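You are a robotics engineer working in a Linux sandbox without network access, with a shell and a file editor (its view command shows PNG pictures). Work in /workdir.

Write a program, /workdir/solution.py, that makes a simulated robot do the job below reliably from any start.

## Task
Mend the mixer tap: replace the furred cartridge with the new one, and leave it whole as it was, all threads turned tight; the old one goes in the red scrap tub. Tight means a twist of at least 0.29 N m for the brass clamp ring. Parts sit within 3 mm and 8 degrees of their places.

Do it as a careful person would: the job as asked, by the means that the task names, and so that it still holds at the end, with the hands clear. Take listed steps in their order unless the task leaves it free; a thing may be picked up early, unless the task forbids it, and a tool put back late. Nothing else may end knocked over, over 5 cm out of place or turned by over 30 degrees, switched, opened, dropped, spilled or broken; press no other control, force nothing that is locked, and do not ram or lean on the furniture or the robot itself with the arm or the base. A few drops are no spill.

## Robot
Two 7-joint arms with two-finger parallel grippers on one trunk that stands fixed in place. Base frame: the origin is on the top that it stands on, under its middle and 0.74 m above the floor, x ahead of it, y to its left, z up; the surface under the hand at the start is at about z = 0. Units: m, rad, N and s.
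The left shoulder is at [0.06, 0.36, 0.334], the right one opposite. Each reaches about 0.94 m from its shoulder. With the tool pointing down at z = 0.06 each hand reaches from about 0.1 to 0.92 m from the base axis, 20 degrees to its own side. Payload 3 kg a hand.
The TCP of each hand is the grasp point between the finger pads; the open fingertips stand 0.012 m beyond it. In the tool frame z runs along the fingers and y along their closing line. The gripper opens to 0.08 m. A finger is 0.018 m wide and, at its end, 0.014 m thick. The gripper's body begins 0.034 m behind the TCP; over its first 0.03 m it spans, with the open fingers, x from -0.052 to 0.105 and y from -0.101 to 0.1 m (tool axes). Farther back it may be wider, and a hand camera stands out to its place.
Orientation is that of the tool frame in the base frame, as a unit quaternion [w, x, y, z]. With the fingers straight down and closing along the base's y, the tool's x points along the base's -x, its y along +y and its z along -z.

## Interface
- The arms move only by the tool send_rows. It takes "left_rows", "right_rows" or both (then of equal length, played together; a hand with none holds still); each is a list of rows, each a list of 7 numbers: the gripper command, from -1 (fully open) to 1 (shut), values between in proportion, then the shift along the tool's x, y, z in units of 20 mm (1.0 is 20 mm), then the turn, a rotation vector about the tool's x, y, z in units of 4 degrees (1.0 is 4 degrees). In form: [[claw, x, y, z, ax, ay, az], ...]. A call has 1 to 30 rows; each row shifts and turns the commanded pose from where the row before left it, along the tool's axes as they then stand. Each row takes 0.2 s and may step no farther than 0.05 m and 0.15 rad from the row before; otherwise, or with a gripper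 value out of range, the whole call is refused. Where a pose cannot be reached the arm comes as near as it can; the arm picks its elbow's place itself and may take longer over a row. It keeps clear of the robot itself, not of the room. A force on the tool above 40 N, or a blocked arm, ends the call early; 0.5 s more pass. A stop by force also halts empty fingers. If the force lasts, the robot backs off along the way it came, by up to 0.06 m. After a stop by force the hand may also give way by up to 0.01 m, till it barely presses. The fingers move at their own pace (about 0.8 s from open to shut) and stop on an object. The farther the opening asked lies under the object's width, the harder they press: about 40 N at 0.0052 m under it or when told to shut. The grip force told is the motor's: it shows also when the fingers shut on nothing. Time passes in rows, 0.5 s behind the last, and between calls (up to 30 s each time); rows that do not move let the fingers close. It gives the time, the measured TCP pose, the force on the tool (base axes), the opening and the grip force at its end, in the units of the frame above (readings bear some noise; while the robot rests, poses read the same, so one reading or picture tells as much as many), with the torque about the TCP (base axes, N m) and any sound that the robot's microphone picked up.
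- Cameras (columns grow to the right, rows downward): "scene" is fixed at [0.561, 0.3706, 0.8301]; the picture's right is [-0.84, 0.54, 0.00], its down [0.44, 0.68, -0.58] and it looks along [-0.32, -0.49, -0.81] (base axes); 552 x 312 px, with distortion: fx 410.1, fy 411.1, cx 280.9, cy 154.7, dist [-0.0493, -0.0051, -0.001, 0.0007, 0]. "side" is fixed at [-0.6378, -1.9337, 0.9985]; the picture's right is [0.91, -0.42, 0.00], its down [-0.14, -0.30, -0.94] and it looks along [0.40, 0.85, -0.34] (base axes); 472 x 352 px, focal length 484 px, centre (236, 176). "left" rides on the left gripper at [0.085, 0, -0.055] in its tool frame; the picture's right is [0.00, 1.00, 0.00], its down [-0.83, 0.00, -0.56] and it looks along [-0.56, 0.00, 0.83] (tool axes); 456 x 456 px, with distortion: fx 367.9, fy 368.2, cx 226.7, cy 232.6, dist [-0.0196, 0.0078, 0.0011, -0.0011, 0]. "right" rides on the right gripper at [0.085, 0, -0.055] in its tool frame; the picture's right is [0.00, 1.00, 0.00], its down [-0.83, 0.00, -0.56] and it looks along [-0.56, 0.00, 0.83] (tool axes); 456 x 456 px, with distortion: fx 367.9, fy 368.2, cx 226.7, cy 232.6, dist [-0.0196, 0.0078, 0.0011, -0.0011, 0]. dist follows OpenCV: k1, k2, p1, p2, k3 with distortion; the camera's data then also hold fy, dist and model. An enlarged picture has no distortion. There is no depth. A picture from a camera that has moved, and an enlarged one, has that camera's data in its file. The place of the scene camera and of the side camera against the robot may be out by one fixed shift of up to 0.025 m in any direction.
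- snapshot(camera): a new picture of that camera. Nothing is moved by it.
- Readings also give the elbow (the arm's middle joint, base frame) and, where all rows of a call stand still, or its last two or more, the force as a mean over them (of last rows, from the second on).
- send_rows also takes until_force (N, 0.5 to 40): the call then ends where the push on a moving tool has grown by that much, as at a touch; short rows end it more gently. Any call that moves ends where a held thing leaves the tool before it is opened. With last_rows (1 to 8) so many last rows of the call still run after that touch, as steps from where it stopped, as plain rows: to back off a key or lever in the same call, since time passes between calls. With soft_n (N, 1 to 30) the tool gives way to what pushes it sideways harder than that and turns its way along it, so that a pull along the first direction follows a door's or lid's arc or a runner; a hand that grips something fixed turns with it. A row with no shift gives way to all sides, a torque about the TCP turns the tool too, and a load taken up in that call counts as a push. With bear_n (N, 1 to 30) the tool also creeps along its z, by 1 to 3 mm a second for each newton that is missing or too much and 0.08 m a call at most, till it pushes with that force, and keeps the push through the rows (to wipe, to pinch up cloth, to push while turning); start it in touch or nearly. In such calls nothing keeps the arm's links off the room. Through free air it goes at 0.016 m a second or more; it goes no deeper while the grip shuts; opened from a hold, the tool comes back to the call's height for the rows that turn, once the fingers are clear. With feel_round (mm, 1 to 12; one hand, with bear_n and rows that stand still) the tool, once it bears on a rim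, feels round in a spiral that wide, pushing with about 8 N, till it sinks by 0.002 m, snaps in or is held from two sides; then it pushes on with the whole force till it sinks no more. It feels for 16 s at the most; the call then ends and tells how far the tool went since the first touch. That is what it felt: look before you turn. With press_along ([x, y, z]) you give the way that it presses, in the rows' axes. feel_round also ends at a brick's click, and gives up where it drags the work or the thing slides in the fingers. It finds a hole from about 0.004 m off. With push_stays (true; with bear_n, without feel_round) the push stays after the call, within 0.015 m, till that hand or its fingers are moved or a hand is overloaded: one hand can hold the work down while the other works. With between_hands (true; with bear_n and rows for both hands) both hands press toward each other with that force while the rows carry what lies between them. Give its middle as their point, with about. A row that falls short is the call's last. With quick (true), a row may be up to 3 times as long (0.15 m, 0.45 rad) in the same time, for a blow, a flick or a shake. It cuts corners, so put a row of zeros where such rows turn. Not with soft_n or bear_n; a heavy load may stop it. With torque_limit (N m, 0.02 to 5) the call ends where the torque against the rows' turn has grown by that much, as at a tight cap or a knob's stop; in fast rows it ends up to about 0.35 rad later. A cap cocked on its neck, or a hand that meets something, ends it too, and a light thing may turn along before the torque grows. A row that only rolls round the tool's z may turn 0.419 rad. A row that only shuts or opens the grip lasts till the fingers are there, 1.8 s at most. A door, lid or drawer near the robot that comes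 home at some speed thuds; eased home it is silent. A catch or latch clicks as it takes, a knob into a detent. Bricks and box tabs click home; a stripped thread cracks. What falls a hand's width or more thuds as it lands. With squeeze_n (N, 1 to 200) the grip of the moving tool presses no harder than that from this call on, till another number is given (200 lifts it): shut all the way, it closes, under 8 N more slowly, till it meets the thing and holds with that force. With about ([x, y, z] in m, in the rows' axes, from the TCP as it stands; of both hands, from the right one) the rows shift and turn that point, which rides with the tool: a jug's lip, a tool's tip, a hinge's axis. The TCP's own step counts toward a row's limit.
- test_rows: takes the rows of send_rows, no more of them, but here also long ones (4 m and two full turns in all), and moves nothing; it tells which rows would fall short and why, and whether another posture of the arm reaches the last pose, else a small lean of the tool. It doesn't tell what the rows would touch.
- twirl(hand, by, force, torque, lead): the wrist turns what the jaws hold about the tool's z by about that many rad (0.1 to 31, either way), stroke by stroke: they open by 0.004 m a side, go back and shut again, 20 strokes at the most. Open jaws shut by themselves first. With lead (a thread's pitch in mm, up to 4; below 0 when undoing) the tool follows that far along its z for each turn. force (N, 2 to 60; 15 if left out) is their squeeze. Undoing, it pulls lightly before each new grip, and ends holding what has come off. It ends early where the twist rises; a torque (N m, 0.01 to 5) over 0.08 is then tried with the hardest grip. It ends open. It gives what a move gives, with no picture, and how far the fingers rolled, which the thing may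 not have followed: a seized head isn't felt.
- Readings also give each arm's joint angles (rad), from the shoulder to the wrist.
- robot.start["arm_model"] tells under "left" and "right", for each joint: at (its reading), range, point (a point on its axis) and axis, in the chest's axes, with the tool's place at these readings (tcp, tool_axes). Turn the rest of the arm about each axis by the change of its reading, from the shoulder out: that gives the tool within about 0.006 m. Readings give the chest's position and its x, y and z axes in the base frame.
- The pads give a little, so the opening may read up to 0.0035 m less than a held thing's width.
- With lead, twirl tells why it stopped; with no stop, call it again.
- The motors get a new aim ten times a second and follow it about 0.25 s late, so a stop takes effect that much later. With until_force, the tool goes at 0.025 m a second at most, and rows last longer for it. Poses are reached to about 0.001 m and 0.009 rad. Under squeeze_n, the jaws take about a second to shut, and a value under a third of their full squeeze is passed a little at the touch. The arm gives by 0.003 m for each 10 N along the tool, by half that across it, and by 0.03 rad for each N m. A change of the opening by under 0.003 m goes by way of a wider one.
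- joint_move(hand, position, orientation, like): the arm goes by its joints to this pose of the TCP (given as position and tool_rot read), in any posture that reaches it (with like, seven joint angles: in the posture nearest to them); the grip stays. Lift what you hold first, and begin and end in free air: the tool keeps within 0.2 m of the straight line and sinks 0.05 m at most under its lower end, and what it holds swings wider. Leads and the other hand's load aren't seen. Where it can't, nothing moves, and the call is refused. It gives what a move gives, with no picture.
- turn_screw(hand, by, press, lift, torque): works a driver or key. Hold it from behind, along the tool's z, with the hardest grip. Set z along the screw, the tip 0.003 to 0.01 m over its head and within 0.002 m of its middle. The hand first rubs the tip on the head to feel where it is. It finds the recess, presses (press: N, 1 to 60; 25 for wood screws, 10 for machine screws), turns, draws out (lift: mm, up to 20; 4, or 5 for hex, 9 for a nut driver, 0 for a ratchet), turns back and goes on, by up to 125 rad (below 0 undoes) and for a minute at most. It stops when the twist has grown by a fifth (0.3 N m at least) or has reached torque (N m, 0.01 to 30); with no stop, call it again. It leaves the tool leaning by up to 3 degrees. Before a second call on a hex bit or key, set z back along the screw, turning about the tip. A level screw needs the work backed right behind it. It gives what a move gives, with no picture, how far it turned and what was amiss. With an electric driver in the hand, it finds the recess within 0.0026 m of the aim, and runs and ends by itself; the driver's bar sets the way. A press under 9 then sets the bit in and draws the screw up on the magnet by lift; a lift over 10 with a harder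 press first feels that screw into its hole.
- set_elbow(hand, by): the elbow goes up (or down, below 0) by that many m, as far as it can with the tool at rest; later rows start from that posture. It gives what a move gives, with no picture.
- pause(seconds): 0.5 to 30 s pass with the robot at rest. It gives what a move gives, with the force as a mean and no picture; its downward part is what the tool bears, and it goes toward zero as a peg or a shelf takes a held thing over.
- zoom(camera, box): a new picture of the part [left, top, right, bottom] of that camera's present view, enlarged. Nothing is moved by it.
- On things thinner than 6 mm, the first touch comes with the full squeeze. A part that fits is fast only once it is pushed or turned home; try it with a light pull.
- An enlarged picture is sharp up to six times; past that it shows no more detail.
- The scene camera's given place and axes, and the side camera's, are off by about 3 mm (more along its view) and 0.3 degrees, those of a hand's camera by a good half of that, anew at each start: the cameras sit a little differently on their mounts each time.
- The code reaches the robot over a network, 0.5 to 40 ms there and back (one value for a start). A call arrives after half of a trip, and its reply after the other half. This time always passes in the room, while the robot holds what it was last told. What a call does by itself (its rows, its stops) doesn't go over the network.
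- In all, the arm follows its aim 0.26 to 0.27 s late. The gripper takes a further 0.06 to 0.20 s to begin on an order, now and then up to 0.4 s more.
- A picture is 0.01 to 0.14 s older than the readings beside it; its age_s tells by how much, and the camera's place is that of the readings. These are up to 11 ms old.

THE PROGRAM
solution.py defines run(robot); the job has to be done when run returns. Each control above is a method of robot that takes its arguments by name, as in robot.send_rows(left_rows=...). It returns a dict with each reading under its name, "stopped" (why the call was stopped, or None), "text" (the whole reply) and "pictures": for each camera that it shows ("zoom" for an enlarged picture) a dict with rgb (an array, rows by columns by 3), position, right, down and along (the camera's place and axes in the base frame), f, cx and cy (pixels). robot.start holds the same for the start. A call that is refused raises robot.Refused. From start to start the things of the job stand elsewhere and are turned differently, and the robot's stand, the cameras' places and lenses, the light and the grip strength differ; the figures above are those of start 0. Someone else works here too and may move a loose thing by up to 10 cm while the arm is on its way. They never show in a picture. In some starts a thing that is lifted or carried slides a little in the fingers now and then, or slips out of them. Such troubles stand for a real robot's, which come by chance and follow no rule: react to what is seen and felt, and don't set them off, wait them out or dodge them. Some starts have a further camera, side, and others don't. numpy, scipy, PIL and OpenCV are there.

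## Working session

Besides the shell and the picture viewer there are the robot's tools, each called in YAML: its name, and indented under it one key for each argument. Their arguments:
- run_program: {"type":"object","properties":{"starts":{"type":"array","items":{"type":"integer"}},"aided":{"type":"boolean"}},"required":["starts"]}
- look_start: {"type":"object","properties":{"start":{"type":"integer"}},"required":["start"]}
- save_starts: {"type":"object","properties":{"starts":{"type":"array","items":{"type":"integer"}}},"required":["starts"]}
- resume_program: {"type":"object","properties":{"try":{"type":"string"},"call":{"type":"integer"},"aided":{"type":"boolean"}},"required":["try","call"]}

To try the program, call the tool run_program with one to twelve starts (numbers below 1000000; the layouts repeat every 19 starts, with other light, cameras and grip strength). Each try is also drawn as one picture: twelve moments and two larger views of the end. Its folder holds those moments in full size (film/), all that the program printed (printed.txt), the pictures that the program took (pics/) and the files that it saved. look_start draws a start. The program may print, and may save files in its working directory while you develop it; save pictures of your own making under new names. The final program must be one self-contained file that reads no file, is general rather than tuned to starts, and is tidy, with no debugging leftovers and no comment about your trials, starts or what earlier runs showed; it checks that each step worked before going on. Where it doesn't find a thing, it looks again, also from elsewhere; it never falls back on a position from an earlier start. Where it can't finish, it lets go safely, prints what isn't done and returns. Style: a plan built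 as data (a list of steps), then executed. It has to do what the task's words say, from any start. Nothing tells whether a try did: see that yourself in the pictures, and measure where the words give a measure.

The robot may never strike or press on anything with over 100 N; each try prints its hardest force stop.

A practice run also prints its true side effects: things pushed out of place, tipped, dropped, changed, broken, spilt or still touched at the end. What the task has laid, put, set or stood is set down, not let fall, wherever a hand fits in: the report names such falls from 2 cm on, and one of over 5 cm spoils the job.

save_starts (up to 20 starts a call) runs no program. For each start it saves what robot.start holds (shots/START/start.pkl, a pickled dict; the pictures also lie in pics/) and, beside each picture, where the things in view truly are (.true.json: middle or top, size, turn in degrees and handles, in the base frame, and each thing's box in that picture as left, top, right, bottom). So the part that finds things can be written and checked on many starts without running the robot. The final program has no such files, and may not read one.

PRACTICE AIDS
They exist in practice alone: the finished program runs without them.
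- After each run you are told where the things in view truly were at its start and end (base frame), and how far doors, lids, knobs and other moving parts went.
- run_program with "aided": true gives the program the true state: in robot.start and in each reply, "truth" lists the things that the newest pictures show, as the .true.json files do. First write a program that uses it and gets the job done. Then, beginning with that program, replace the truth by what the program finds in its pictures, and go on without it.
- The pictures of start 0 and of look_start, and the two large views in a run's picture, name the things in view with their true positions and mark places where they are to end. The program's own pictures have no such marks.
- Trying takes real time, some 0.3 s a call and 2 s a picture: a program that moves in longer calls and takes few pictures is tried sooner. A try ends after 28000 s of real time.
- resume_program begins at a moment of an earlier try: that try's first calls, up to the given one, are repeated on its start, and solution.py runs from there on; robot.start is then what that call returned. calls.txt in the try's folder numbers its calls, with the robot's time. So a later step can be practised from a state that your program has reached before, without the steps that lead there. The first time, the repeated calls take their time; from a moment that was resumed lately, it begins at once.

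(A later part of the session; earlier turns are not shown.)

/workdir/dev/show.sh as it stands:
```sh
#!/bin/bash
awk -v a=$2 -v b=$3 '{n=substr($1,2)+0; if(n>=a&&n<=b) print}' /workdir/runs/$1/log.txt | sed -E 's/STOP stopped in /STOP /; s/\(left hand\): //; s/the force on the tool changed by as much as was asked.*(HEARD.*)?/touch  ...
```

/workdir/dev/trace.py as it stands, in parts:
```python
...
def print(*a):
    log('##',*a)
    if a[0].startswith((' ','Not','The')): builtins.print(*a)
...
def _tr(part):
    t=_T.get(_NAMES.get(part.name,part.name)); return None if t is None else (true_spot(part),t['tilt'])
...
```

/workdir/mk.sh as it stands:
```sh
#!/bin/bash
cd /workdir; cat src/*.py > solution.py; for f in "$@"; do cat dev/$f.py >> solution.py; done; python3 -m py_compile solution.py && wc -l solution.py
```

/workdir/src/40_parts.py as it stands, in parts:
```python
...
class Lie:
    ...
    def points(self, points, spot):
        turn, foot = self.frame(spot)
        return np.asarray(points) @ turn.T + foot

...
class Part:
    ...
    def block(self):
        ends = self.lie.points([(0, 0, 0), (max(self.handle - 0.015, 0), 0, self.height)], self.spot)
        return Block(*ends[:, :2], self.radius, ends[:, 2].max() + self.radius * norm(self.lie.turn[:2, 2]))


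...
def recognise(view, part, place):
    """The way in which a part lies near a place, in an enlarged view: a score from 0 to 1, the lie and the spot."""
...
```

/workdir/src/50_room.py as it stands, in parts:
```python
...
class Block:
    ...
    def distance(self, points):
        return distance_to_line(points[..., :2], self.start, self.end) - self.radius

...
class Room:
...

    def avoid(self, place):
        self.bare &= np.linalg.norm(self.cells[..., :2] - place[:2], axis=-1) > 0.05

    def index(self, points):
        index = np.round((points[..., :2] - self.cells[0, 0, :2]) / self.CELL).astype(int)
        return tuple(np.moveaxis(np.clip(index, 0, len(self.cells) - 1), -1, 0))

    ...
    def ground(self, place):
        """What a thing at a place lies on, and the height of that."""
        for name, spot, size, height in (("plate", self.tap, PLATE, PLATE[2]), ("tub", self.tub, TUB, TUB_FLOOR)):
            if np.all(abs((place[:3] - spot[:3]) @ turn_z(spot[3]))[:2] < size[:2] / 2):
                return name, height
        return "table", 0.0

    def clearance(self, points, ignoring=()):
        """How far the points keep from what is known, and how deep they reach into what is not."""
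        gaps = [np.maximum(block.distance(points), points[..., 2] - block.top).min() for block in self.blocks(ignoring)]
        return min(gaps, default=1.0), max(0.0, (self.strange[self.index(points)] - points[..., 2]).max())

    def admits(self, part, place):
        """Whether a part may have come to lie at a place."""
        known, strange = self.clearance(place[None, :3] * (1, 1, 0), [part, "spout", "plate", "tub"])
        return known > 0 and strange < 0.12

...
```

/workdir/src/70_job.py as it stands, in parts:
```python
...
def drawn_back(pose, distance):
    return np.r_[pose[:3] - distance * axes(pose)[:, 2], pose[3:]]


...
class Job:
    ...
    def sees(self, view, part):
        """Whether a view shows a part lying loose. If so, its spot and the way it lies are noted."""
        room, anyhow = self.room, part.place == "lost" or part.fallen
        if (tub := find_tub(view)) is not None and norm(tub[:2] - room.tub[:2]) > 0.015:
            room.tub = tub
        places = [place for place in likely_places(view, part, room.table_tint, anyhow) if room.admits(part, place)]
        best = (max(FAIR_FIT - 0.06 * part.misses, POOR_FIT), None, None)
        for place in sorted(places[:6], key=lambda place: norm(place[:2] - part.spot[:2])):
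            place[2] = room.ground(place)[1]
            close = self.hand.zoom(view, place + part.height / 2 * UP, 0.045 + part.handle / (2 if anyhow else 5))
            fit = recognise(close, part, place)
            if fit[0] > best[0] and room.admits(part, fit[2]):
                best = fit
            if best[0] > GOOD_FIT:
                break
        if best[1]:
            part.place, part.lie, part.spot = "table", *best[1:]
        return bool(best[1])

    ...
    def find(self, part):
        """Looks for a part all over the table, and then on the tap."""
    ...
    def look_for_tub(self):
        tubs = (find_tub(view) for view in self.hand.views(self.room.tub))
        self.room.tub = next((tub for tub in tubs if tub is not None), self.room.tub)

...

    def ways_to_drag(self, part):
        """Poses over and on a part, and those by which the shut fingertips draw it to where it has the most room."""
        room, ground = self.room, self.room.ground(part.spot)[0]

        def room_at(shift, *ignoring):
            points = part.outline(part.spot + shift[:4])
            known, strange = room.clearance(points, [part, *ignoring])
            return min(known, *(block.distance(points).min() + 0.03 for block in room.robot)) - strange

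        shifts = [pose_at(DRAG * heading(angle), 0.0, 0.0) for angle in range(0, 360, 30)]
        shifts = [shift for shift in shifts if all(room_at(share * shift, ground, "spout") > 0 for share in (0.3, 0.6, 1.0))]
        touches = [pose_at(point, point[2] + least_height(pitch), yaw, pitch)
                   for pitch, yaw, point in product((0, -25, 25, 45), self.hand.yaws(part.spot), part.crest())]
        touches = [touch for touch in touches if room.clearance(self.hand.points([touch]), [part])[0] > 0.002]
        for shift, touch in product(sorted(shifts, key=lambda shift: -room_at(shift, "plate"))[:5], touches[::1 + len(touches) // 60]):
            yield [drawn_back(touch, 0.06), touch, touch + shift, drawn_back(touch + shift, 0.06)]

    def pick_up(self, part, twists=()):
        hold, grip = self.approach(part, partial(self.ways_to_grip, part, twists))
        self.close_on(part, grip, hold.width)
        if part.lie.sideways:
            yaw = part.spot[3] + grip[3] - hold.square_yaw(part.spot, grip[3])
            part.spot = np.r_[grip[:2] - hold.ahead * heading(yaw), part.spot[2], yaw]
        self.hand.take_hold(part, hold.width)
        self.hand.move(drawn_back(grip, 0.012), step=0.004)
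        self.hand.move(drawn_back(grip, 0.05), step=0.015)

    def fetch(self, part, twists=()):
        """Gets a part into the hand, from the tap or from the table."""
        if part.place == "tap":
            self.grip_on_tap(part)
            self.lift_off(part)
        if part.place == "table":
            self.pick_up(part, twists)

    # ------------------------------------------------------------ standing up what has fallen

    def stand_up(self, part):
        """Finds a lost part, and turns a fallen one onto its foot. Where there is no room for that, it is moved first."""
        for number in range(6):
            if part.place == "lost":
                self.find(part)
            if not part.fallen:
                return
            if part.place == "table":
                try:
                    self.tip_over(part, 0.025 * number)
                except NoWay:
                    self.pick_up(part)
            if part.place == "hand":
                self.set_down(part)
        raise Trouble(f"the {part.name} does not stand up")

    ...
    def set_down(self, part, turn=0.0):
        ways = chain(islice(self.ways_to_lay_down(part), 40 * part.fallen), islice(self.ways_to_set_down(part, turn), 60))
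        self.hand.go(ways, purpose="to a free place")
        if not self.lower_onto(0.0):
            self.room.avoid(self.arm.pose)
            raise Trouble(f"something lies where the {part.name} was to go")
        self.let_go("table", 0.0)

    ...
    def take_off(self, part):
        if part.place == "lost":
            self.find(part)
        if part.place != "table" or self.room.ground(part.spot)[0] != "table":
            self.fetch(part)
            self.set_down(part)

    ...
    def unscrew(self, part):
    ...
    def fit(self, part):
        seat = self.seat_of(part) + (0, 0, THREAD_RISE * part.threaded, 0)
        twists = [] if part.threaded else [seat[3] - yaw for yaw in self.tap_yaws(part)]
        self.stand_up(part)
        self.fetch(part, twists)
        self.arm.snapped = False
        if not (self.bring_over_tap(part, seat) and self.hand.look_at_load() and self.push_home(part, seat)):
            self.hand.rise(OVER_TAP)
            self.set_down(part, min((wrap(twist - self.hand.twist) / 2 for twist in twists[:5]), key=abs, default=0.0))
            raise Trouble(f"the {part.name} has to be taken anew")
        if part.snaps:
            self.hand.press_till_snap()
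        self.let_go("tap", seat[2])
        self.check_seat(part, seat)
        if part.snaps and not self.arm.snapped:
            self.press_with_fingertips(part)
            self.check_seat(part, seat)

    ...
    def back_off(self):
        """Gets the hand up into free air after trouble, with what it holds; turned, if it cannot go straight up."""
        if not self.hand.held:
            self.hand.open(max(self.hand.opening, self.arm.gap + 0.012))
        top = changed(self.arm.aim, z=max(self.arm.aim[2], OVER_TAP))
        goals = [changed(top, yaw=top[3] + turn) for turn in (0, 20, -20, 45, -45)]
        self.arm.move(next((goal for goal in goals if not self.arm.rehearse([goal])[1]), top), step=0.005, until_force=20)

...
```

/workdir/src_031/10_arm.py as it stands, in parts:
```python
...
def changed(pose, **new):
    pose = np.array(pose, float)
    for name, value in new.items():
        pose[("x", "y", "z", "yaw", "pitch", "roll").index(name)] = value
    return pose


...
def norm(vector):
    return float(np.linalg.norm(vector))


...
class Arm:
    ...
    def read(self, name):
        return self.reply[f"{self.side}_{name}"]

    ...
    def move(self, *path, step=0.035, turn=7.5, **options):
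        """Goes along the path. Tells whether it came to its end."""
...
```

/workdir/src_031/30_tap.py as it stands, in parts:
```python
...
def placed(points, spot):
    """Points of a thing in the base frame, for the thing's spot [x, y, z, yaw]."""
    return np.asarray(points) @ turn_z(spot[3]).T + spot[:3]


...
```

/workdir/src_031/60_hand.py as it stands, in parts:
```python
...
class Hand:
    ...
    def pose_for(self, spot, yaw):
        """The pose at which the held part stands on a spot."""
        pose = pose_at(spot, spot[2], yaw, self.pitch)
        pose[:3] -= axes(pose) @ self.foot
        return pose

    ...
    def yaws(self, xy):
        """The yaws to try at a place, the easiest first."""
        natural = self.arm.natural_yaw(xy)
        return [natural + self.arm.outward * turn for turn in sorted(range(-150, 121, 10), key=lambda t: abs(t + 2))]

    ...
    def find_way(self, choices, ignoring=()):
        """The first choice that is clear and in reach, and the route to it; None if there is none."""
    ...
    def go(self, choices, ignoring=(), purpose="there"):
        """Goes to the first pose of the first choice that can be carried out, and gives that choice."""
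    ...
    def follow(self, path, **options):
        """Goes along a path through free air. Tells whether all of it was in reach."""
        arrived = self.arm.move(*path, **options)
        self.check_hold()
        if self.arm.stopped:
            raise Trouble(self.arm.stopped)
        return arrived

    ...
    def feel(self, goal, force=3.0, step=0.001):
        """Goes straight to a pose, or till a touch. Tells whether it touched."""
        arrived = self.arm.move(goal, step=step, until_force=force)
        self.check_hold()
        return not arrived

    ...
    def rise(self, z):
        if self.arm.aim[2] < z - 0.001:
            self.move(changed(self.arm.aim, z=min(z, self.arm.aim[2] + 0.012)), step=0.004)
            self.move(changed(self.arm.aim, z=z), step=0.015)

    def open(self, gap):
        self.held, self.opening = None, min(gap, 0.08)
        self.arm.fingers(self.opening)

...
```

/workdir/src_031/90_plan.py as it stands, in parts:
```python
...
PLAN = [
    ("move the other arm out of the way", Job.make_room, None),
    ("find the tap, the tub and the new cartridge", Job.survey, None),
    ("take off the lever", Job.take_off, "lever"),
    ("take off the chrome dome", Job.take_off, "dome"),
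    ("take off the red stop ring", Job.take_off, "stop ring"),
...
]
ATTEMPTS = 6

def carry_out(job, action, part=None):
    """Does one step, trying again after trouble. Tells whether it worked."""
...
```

View /tmp/m.png

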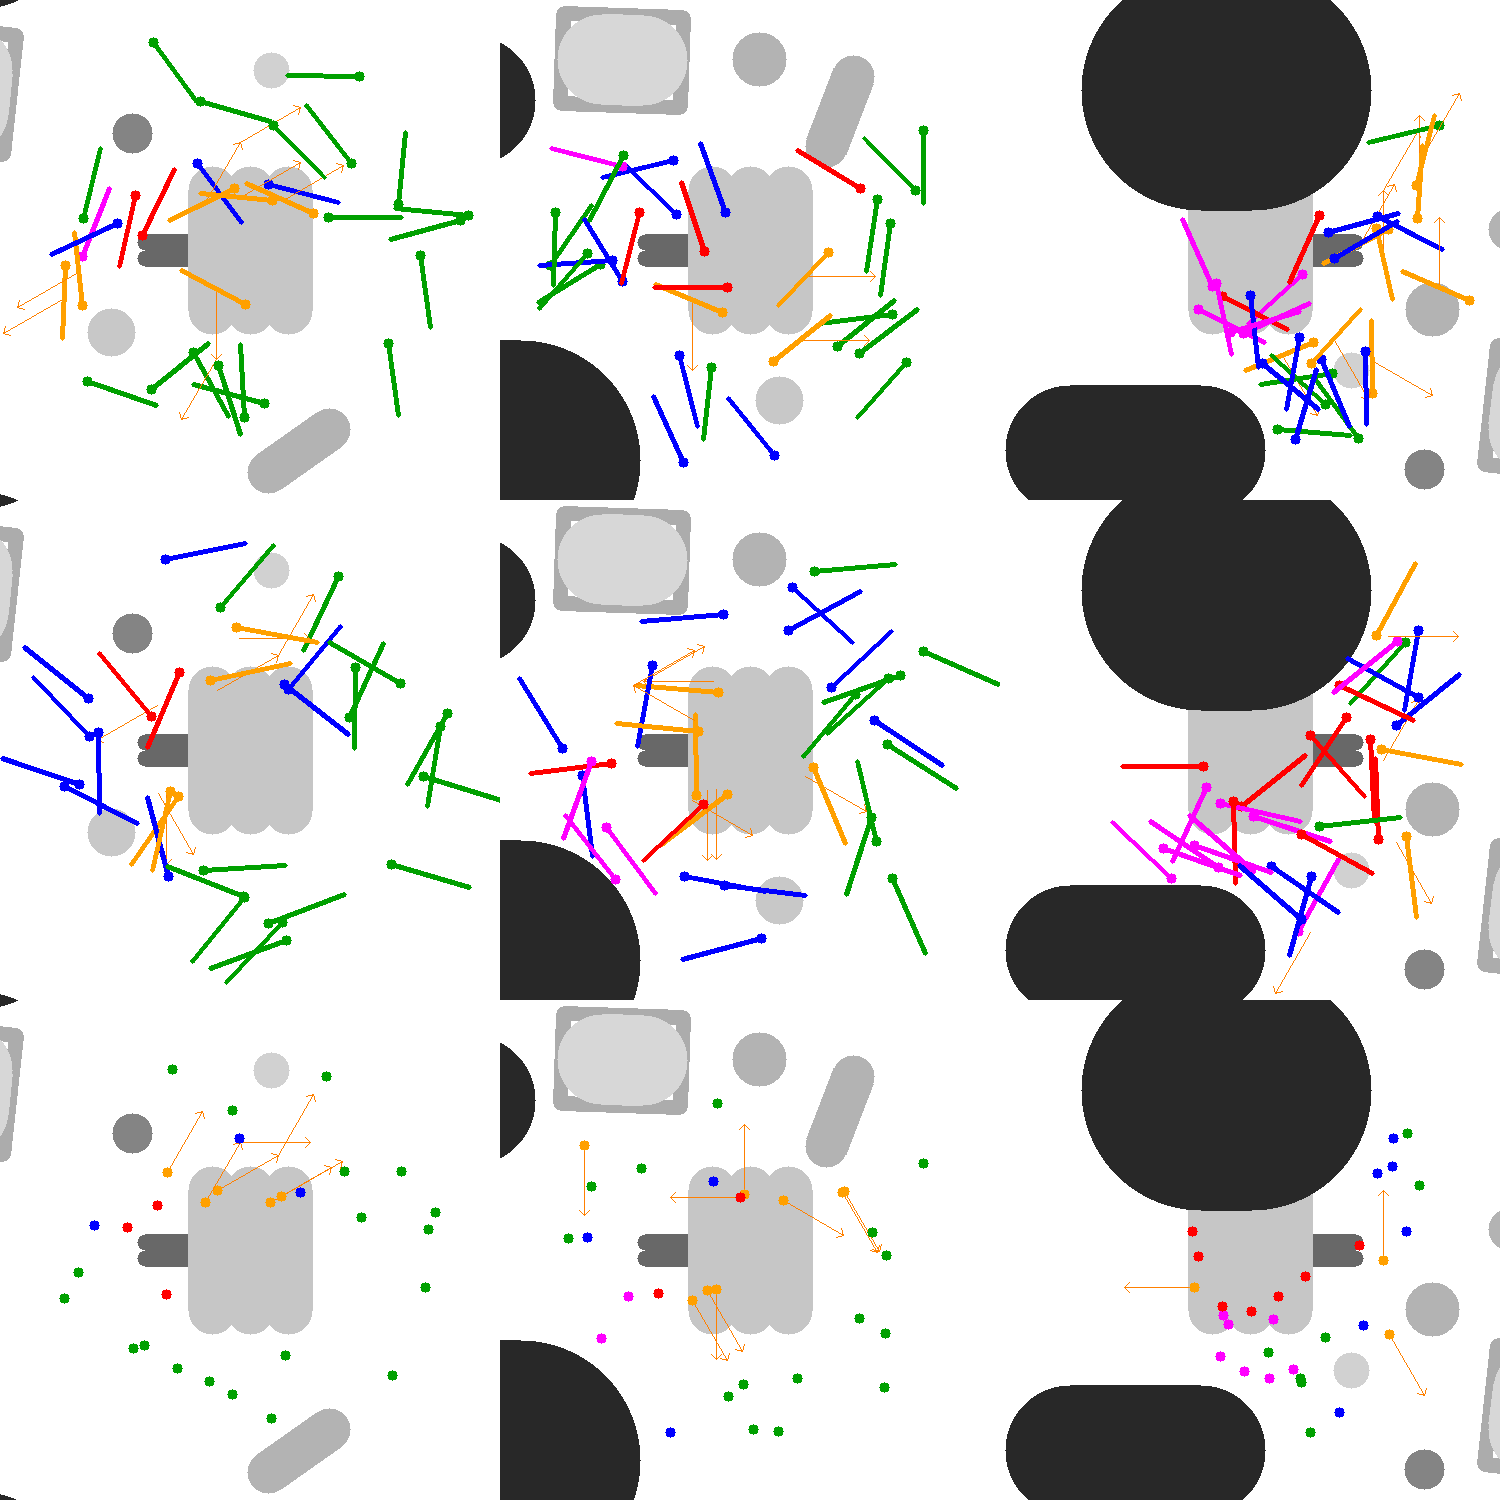

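```bash
cd /workdir; cat > /tmp/e.py <<'E'
import sys; sys.path.insert(0,'dev'); from ed import *
s=open('src/70_job.py').read()
i=s.index('    def ways_to_drag'); k=s.index('    def pick_up')
drag=s[i:k]; s=s[:i]+s[k:]
s=s.replace('''    # ------------------------------------------------------------ standing up what has fallen
''','''    # ------------------------------------------------------------ getting at what lies in a tight place

    def pick_up_or_free(self, part, twists=()):
        """Picks a part up. Where there is no way to it, room is made for the next try."""
        try:
            self.pick_up(part, twists)
        except NoWay:
            if self.room.ground(part.spot)[0] != "tub" and not self.move_neighbour(part):
                self.drag(part)
            raise

    def move_neighbour(self, part):
        """Tells whether a part that stands close to the given one could be put elsewhere."""
        self.room.avoid(part.spot, 0.15)
        for other in self.room.parts:
            if other is not part and other.place == "table" and other.block().distance(part.spot) < 0.09:
                with suppress(NoWay):
                    self.pick_up(other)
                    self.set_down(other)
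                    return True
        return False

'''+drag+'''    def drag(self, part):
        self.hand.open(0.0)
        _, touch, end, _ = self.hand.go(self.ways_to_drag(part), [part], f"to the {part.name}")
        self.hand.failed_grips.append(touch)
        part.place, part.spot = "lost", part.spot + (end - touch)[:4]
        if self.hand.feel(drawn_back(touch, 0.008), step=0.004) or self.hand.feel(drawn_back(touch, -0.005)):
            self.arm.move(self.arm.aim + end - touch, step=0.002, bear_n=4)
        self.hand.move(drawn_back(self.arm.aim, 0.06), step=0.01)

    # ------------------------------------------------------------ standing up what has fallen
''')
s=s.replace('''        if part.place == "table":
            self.pick_up(part, twists)
''','''        if part.place == "table":
            self.pick_up_or_free(part, twists)
''').replace('''                except NoWay:
                    self.pick_up(part)
''','''                except NoWay:
                    self.pick_up_or_free(part)
''').replace("self.room.avoid(self.arm.pose)","self.room.avoid(self.arm.pose, 0.05)")
s=s.replace('''        if part.place == "lost":
            self.find(part)
        self.look_for_tub()
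        try:
            self.fetch(part)
''','''        try:
            self.stand_up(part)
            self.look_for_tub()
            self.fetch(part)
''')
s=s.replace('''            if fit[0] > best[0] and room.admits(part, fit[2]):
                best = fit
''','''            expected = lie is part.lie and norm(spot[:3] - part.spot[:3]) < 0.005
            if score + 0.06 * expected > best[0] and room.admits(part, spot):
                best = (score + 0.06 * expected, lie, spot)
''').replace("fit = recognise(close, part, place)","score, lie, spot = recognise(close, part, place)")
open('src/70_job.py','w').write(s)
sub('50_room','''    def avoid(self, place):
        self.bare &= np.linalg.norm(self.cells[..., :2] - place[:2], axis=-1) > 0.05''','''    def avoid(self, place, radius):
        self.bare &= np.linalg.norm(self.cells[..., :2] - place[:2], axis=-1) > radius''')
sub('90_plan','ATTEMPTS = 6','ATTEMPTS = 8')
E
python3 /tmp/e.py
cat > dev/x5.py <<'E'


# ======== development: parts dropped beside the tap
def _drop(job,part):
    if part.place=='tap':
        if part.threaded:
            keep=job.take_off; job.take_off=lambda p:None; job.unscrew(part); job.take_off=keep
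        else: job.fetch(part)
    if part.place=='hand' and not getattr(part,'dropped',0):
        part.dropped=1
        k=len(part.name)%2*2-1
        at=placed([-0.005,k*(0.031+part.radius),0],job.room.tap)
        ways=[]
        for z in np.arange(0.02,0.14,0.01):
            for yaw in job.hand.yaws(at):
                pose=job.hand.pose_for(np.r_[at[:2],z],yaw)
                if job.room.clearance(job.hand.points([pose]))[0]>0.002: ways.append([changed(pose,z=0.2),pose])
        way=job.hand.find_way(ways[:20]); job.hand.follow(way[1]+way[0][1:],step=0.01)
        job.hand.open(part.width+0.012); job.hand.rise(0.2); part.place='lost'; part.spot=np.r_[at,0]
    job.take_off(part); print('  RESULT '+part.name,_tr(part))
def _try(job,part):
    if not carry_out(job,_drop,[k for k,p in job.parts.items() if p is part][0]): print('  FAILED '+part.name); job.back_off()
PLAN[2:]=[('drop '+k,_try,k) for k in ('lever','dome','stop ring','clamp ring','old cartridge')]
ATTEMPTS=4
E
./mk.sh trace x5
```

```text
2018 solution.py
```

run_program:
  starts: [43,47]
  aided: true

```text
start 43: the program ran to its end; ended at 537 s after 467 calls; force stops 1, the hardest at 40 N; side effects: none; picture: runs/032_start43/film.png
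truly, at the start (base frame, m): new cartridge middle [0.241, -0.013, 0.036], turned -158.0 degrees; chrome dome middle [0.34, 0.1, 0.12], turned -90.0 degrees; mixer lever middle [0.306, 0.1, 0.155], turned -90.0 degrees; red scrap tub top [0.239, -0.173, 0.004], turned -169.0 degrees; leaflet middle [0.523, 0.119, 0.133], turned -89.0 degrees
truly, at the end (base frame, m): new cartridge middle [0.239, -0.012, 0.036], turned -158.0 degrees; red stop ring middle [0.343, -0.009, 0.005], turned -97.0 degrees; brass clamp ring middle [0.342, 0.209, 0.008], turned -60.0 degrees; chrome dome middle [0.291, -0.028, 0.017], turned 157.0 degrees; mixer lever middle [0.383, -0.23, 0.012], turned 151.0 degrees; furred cartridge middle [0.436, 0.163, 0.02], turned 178.0 degrees; red scrap tub top [0.239, -0.173, 0.004], turned -169.0 degrees; leaflet middle [0.55, 0.12, 0.133], turned -84.0 degrees; little body lotion bottle middle [0.36, -1.12, 0.036], turned -90.0 degrees; red scrap tub middle [0.239, -0.173, 0.02], turned 11.0 degrees
  RESULT lever (array([ 0.3457, -0.077 , -0.008 , 21.    ]), 176)
  RESULT chrome dome (array([ 0.291, -0.028,  0.   , 67.   ]), 180)
  no way to the red stop ring
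  no way to the red stop ring
  no way to the red stop ring
  RESULT red stop ring (array([   0.343,   -0.009,    0.   , -187.   ]), 0)
  no way to the brass clamp ring
  no way to the brass clamp ring
  RESULT brass clamp ring (array([   0.345,    0.185,   -0.004, -149.   ]), 28)
  RESULT furred cartridge (array([ 0.436,  0.163, -0.003, 88.   ]), 84)
The tap is mended.

start 47: the program ran to its end; ended at 915 s after 756 calls; force stops 0; side effects: none; picture: runs/032_start47/film.png
truly, at the start (base frame, m): new cartridge middle [0.371, -0.243, 0.036], turned 151.0 degrees; chrome dome middle [0.34, 0.0, 0.12], turned -90.0 degrees; mixer lever middle [0.306, 0.0, 0.155], turned -90.0 degrees; red scrap tub top [0.055, -0.16, 0.004], turned 96.0 degrees; leaflet middle [0.602, 0.012, 0.133], turned -83.0 degrees
truly, at the end (base frame, m): new cartridge middle [0.371, -0.243, 0.036], turned 151.0 degrees; red stop ring middle [0.346, -0.066, 0.017], turned 67.0 degrees; brass clamp ring middle [0.342, 0.157, 0.008], turned -93.0 degrees; chrome dome middle [0.256, -0.14, 0.017], turned 14.0 degrees; mixer lever middle [0.212, -0.12, 0.017], turned -32.0 degrees; furred cartridge middle [0.443, 0.298, 0.036], turned -18.0 degrees; red scrap tub top [0.055, -0.16, 0.004], turned 96.0 degrees; little shampoo bottle middle [0.435, 0.58, 0.036], turned -100.0 degrees; leaflet middle [0.602, 0.012, 0.133], turned -83.0 degrees
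  RESULT lever (array([   0.2257,   -0.0896,    0.    , -105.    ]), 0)
  RESULT chrome dome (array([  0.256,  -0.14 ,   0.   , -76.   ]), 180)
  the chrome dome does not stay in one place
  no way to the red stop ring
  no way to the red stop ring
  the chrome dome does not stay in one place
  FAILED red stop ring
  RESULT brass clamp ring (array([   0.342,    0.157,    0.   , -183.   ]), 0)
  RESULT furred cartridge (array([   0.443,    0.298,    0.   , -108.   ]), 0)
The tap is mended.
```

```bash
cd /workdir; dev/show.sh 032_start43 25 470 215 | grep -E "##|recog|MOVED|STOP|bear" | cut -c1-230
```

```text
[28 30s] ## drop lever
[44 63s] MOVED mixer lever [0.335, 0.014, 0.148] -> [0.377, -0.065, 0.012] 111.0 tilt 176
[51 71s] recognise lever at [0.2999 0.0419] score 0.33 lie 3 [ 0.2606 0.0703 0.014 -88.9222] was [ 0.3448 0.0479 -0.0003 0. ] true [0.377, -0.065, 0.012] (array([ 0.3457, -0.077 , -0.008 , 21. ]), 176)
[52 71s] recognise lever at [ 0.3509 -0.0676] score 0.85 lie 1 [ 0.4097 -0.0537 0. 111.0611] was [ 0.3448 0.0479 -0.0003 0. ] true [0.377, -0.065, 0.012] (array([ 0.3457, -0.077 , -0.008 , 21. ]), 176)
[52 71s] ## RESULT lever (array([ 0.3457, -0.077 , -0.008 , 21. ]), 176)
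[52 71s] ## drop dome
[66 102s] MOVED chrome dome [0.346, 0.041, 0.125] -> [0.291, -0.028, 0.017] 157.0 tilt 180
[73 107s] recognise chrome dome at [ 0.2928 -0.0222] score 0.43 lie 1 [ 0.2904 -0.0291 0. 0. ] was [ 0.3449 0.0419 -0.0003 0. ] true [0.291, -0.028, 0.017] (array([ 0.291, -0.028, 0. , 67. ]), 180)
[74 107s] recognise chrome dome at [0.2868 0.1038] score 0.4 lie 2 [ 0.2878 0.1046 0.014 90.3333] was [ 0.3449 0.0419 -0.0003 0. ] true [0.291, -0.028, 0.017] (array([ 0.291, -0.028, 0. , 67. ]), 180)
[75 107s] recognise chrome dome at [ 0.2748 -0.0207] score 0.4 lie 1 [ 0.2906 -0.029 0. 0. ] was [ 0.3449 0.0419 -0.0003 0. ] true [0.291, -0.028, 0.017] (array([ 0.291, -0.028, 0. , 67. ]), 180)
[76 107s] recognise chrome dome at [0.3708 0.1608] score 0.27 lie 2 [ 0.3644 0.1549 0.014 90.7167] was [ 0.3449 0.0419 -0.0003 0. ] true [0.291, -0.028, 0.017] (array([ 0.291, -0.028, 0. , 67. ]), 180)
[77 107s] recognise chrome dome at [0.2328 0.1038] score 0.3 lie 2 [ 0.2349 0.1053 0. 86.5722] was [ 0.3449 0.0419 -0.0003 0. ] true [0.291, -0.028, 0.017] (array([ 0.291, -0.028, 0. , 67. ]), 180)
[78 107s] recognise chrome dome at [ 0.3573 -0.1872] score 0.21 lie 2 [ 0.3526 -0.1968 0. 25.2889] was [ 0.3449 0.0419 -0.0003 0. ] true [0.291, -0.028, 0.017] (array([ 0.291, -0.028, 0. , 67. ]), 180)
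[83 116s] recognise chrome dome at [ 0.2929 -0.0234] score 0.48 lie 1 [ 0.2901 -0.0292 0. 0. ] was [ 0.3449 0.0419 -0.0003 0. ] true [0.291, -0.028, 0.017] (array([ 0.291, -0.028, 0. , 67. ]), 180)
[84 116s] recognise chrome dome at [ 0.2764 -0.0174] score 0.47 lie 1 [ 0.2901 -0.0292 0. 0. ] was [ 0.3449 0.0419 -0.0003 0. ] true [0.291, -0.028, 0.017] (array([ 0.291, -0.028, 0. , 67. ]), 180)
[85 116s] recognise chrome dome at [0.3739 0.1506] score 0.36 lie 2 [ 0.3811 0.145 0.014 -1.3278] was [ 0.3449 0.0419 -0.0003 0. ] true [0.291, -0.028, 0.017] (array([ 0.291, -0.028, 0. , 67. ]), 180)
[86 116s] recognise chrome dome at [0.2254 0.1011] score 0.28 lie 2 [ 0.229 0.1014 0. 86.7 ] was [ 0.3449 0.0419 -0.0003 0. ] true [0.291, -0.028, 0.017] (array([ 0.291, -0.028, 0. , 67. ]), 180)
[87 116s] recognise chrome dome at [ 0.4339 -0.2124] score 0.27 lie 2 [ 0.4426 -0.2175 0. -81.6278] was [ 0.3449 0.0419 -0.0003 0. ] true [0.291, -0.028, 0.017] (array([ 0.291, -0.028, 0. , 67. ]), 180)
[88 116s] recognise chrome dome at [ 0.1174 -0.1059] score 0.3 lie 2 [ 0.1045 -0.1147 0. 43.1111] was [ 0.3449 0.0419 -0.0003 0. ] true [0.291, -0.028, 0.017] (array([ 0.291, -0.028, 0. , 67. ]), 180)
[88 116s] ## RESULT chrome dome (array([ 0.291, -0.028, 0. , 67. ]), 180)
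[88 116s] ## drop stop ring
[102 142s] MOVED red stop ring [0.343, 0.051, 0.135] -> [0.345, 0.039, 0.017] -96.0 tilt 0
[109 146s] recognise red stop ring at [0.3459 0.0371] score 0.89 lie 0 [0.3444 0.0396 0.014 0. ] was [ 0.3448 0.0509 -0.0003 0. ] true [0.345, 0.039, 0.017] (array([ 0.345, 0.039, 0.012, -186. ]), 0)
[119 157s] recognise lever at [ 0.4047 -0.0576] score 0.84 lie 1 [ 0.4096 -0.0542 0. 110.6056] was [ 0.4097 -0.0537 0. 111.0611] true [0.377, -0.065, 0.012] (array([ 0.3457, -0.077 , -0.008 , 21. ]), 176)
[120 162s] send 6 [ 0.4079 -0.0557 0.0684] [-68.9 0.1 1. ] F [0.3, -0.2, 0.7] T 0.03 gap 0.0757 STOP row 5 the force on the tool passed its limit at 40 N (the readings are from after the stop); the commanded pose is
[132 180s] send 29 {'until_force': 3.0} [ 0.401 -0.2008 0.0287] [-28.7 0. -0.4] F [-0.9, 0.0, 0.6] T -0.02 gap 0.0406 STOP row 8 touch 
[135 183s] ## no way to the red stop ring
[151 202s] recognise chrome dome at [ 0.2855 -0.0288] score 0.3 lie 1 [ 0.2911 -0.028 0. 0. ] was [ 0.2901 -0.0292 0. 0. ] true [0.291, -0.028, 0.017] (array([ 0.291, -0.028, 0. , 67. ]), 180)
[152 202s] recognise chrome dome at [0.3005 0.0447] score 0.3 lie 2 [ 0.2964 0.0402 0.014 -2.4444] was [ 0.2901 -0.0292 0. 0. ] true [0.291, -0.028, 0.017] (array([ 0.291, -0.028, 0. , 67. ]), 180)
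[153 202s] recognise chrome dome at [ 0.3845 -0.0288] score 0.15 lie 2 [ 0.3969 -0.0291 0. 57.1444] was [ 0.2901 -0.0292 0. 0. ] true [0.291, -0.028, 0.017] (array([ 0.291, -0.028, 0. , 67. ]), 180)
[158 208s] recognise chrome dome at [ 0.2951 -0.0282] score 0.34 lie 1 [ 0.2909 -0.0282 0. 0. ] was [ 0.2901 -0.0292 0. 0. ] true [0.291, -0.028, 0.017] (array([ 0.291, -0.028, 0. , 67. ]), 180)
[159 208s] recognise chrome dome at [0.3026 0.0468] score 0.25 lie 2 [ 0.2999 0.0474 0.014 -178.9222] was [ 0.2901 -0.0292 0. 0. ] true [0.291, -0.028, 0.017] (array([ 0.291, -0.028, 0. , 67. ]), 180)
[160 208s] recognise chrome dome at [0.3701 0.0708] score 0.18 lie 2 [ 0.3618 0.0701 0.014 118.8278] was [ 0.2901 -0.0292 0. 0. ] true [0.291, -0.028, 0.017] (array([ 0.291, -0.028, 0. , 67. ]), 180)
[161 208s] recognise chrome dome at [0.2426 0.1173] score 0.13 lie 2 [ 0.2437 0.1155 0. 87.9667] was [ 0.2901 -0.0292 0. 0. ] true [0.291, -0.028, 0.017] (array([ 0.291, -0.028, 0. , 67. ]), 180)
[162 208s] recognise chrome dome at [0.3806 0.1443] score 0.29 lie 0 [0.3619 0.1348 0.014 0. ] was [ 0.2901 -0.0292 0. 0. ] true [0.291, -0.028, 0.017] (array([ 0.291, -0.028, 0. , 67. ]), 180)
[163 208s] recognise chrome dome at [ 0.2531 -0.2502] score 0.23 lie 2 [ 0.2567 -0.2574 0. 24.1389] was [ 0.2901 -0.0292 0. 0. ] true [0.291, -0.028, 0.017] (array([ 0.291, -0.028, 0. , 67. ]), 180)
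[168 218s] recognise chrome dome at [ 0.2945 -0.0275] score 0.38 lie 1 [ 0.2904 -0.0281 0. 0. ] was [ 0.2901 -0.0292 0. 0. ] true [0.291, -0.028, 0.017] (array([ 0.291, -0.028, 0. , 67. ]), 180)
[169 218s] recognise chrome dome at [0.2855 0.115 ] score 0.39 lie 2 [ 0.284 0.1081 0.014 88.9 ] was [ 0.2901 -0.0292 0. 0. ] true [0.291, -0.028, 0.017] (array([ 0.291, -0.028, 0. , 67. ]), 180)
[170 218s] recognise chrome dome at [0.2345 0.115 ] score 0.34 lie 2 [ 0.2374 0.1124 0. 87.9 ] was [ 0.2901 -0.0292 0. 0. ] true [0.291, -0.028, 0.017] (array([ 0.291, -0.028, 0. , 67. ]), 180)
[171 218s] recognise chrome dome at [ 0.488 -0.074] score 0.29 lie 2 [ 0.5017 -0.0624 0. 170.3333] was [ 0.2901 -0.0292 0. 0. ] true [0.291, -0.028, 0.017] (array([ 0.291, -0.028, 0. , 67. ]), 180)
[172 218s] recognise chrome dome at [ 0.044 -0.0185] score 0.17 lie 2 [ 0.0319 -0.0089 0. 70.8444] was [ 0.2901 -0.0292 0. 0. ] true [0.291, -0.028, 0.017] (array([ 0.291, -0.028, 0. , 67. ]), 180)
[173 218s] recognise chrome dome at [ 0.0425 -0.1295] score 0.28 lie 2 [ 0.0303 -0.1363 0. 33.0722] was [ 0.2901 -0.0292 0. 0. ] true [0.291, -0.028, 0.017] (array([ 0.291, -0.028, 0. , 67. ]), 180)
[177 227s] recognise chrome dome at [ 0.2961 -0.0242] score 0.5 lie 1 [ 0.2906 -0.0289 0. 0. ] was [ 0.2901 -0.0292 0. 0. ] true [0.291, -0.028, 0.017] (array([ 0.291, -0.028, 0. , 67. ]), 180)
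[187 252s] ## no way to the red stop ring
[195 261s] recognise red stop ring at [0.3453 0.0389] score 0.91 lie 0 [0.3443 0.0389 0.014 0. ] was [ 0.3444 -0.0304 0.014 0. ] true [0.345, 0.039, 0.017] (array([ 0.345, 0.039, 0.012, -186. ]), 0)
[208 288s] send 13 {'until_force': 3.0} [0.3452 0.0309 0.0359] [-28.3 25. 0. ] F [-0.6, 1.1, 0.9] T 0.01 gap 0.0 STOP row 13 touch 
[209 294s] MOVED red stop ring [0.345, 0.039, 0.016] -> [0.342, -0.016, 0.017] -96.0 tilt 60
[209 294s] send 30 {'bear_n': 4} [ 0.3405 -0.0273 0.0233] [-28.3 25.1 0.2] F [1.2, 2.3, 4.8] T 0.02 gap 0.0 
[210 296s] MOVED red stop ring [0.342, -0.016, 0.017] -> [0.343, -0.009, 0.005] -97.0 tilt 0
[210 296s] ## no way to the red stop ring
[218 306s] recognise red stop ring at [ 0.3427 -0.0087] score 0.89 lie 0 [ 0.3426 -0.0089 0. 0. ] was [ 0.3443 -0.0311 0.014 0. ] true [0.343, -0.009, 0.005] (array([ 0.343, -0.009, 0. , -187. ]), 0)
[218 306s] ## RESULT red stop ring (array([ 0.343, -0.009, 0. , -187. ]), 0)
[218 306s] ## drop clamp ring
[258 368s] send 5 {'until_force': 8} [0.3404 0.1003 0.1237] [32. 0. -0.1] F [0.2, 0.0, -0.5] T 0.02 gap 0.0469 STOP row 4 touch 
[265 380s] send 5 {'until_force': 8} [0.3403 0.1002 0.1255] [32.2 0.2 0.1] F [-5.4, 2.0, 2.3] T -0.03 gap 0.0468 STOP row 5 touch 
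[271 390s] send 5 {'until_force': 8} [0.3398 0.0998 0.1254] [32.2 -0.3 0.2] F [-0.3, 0.8, 0.4] T 0.02 gap 0.0468 STOP row 3 touch 
[286 414s] MOVED brass clamp ring [0.344, 0.156, 0.119] -> [0.344, 0.156, 0.02] -66.0 tilt 0
[293 420s] recognise brass clamp ring at [0.3461 0.1574] score 0.84 lie 0 [0.3436 0.1565 0.014 0. ] was [ 0.3445 0.1549 -0.0003 0. ] true [0.344, 0.156, 0.02] (array([ 0.344, 0.156, 0.012, -156. ]), 0)
[351 445s] ## no way to the brass clamp ring
[359 455s] recognise brass clamp ring at [0.348 0.1546] score 0.84 lie 0 [0.3437 0.1567 0.014 0. ] was [0.3086 0.2171 0.014 0. ] true [0.344, 0.156, 0.02] (array([ 0.344, 0.156, 0.012, -156. ]), 0)
[436 484s] send 13 {'until_force': 3.0} [0.33 0.1685 0.0428] [-95.6 -25.1 -0.2] F [-0.2, 0.6, 1.4] T 0.01 gap 0.0001 STOP row 13 touch 
[437 491s] MOVED brass clamp ring [0.344, 0.156, 0.02] -> [0.345, 0.185, 0.018] -59.0 tilt 28
[437 491s] send 30 {'bear_n': 4} [0.3289 0.2196 0.0263] [-95.6 -25.2 -0.2] F [-0.6, -0.6, -0.6] T 0.0 gap 0.0001 
[438 495s] ## no way to the brass clamp ring
[446 506s] recognise brass clamp ring at [0.3463 0.1862] score 0.62 lie 0 [0.3453 0.1872 0. 0. ] was [0.3437 0.2267 0.014 0. ] true [0.345, 0.185, 0.018] (array([ 0.345, 0.185, -0.004, -149. ]), 28)
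[446 506s] ## RESULT brass clamp ring (array([ 0.345, 0.185, -0.004, -149. ]), 28)
[446 506s] ## drop old cartridge
[459 528s] MOVED brass clamp ring [0.345, 0.185, 0.018] -> [0.342, 0.209, 0.008] -60.0 tilt 0
[459 528s] MOVED furred cartridge [0.343, 0.15, 0.077] -> [0.4, 0.178, 0.031] -26.0 tilt 90
[460 530s] MOVED furred cartridge [0.4, 0.178, 0.031] -> [0.436, 0.163, 0.02] 178.0 tilt 84
[466 535s] recognise furred cartridge at [0.3384 0.2162] score 0.32 lie 0 [0.3359 0.2055 0. 0. ] was [ 0.3445 0.1509 -0.0003 0. ] true [0.436, 0.163, 0.02] (array([ 0.436, 0.163, -0.003, 88. ]), 84)
[467 535s] recognise furred cartridge at [0.4314 0.1517] score 0.51 lie 1 [ 0.4374 0.1575 0. -93.9167] was [ 0.3445 0.1509 -0.0003 0. ] true [0.436, 0.163, 0.02] (array([ 0.436, 0.163, -0.003, 88. ]), 84)
[467 535s] ## RESULT furred cartridge (array([ 0.436, 0.163, -0.003, 88. ]), 84)
[467 535s] ## The tap is mended.
```

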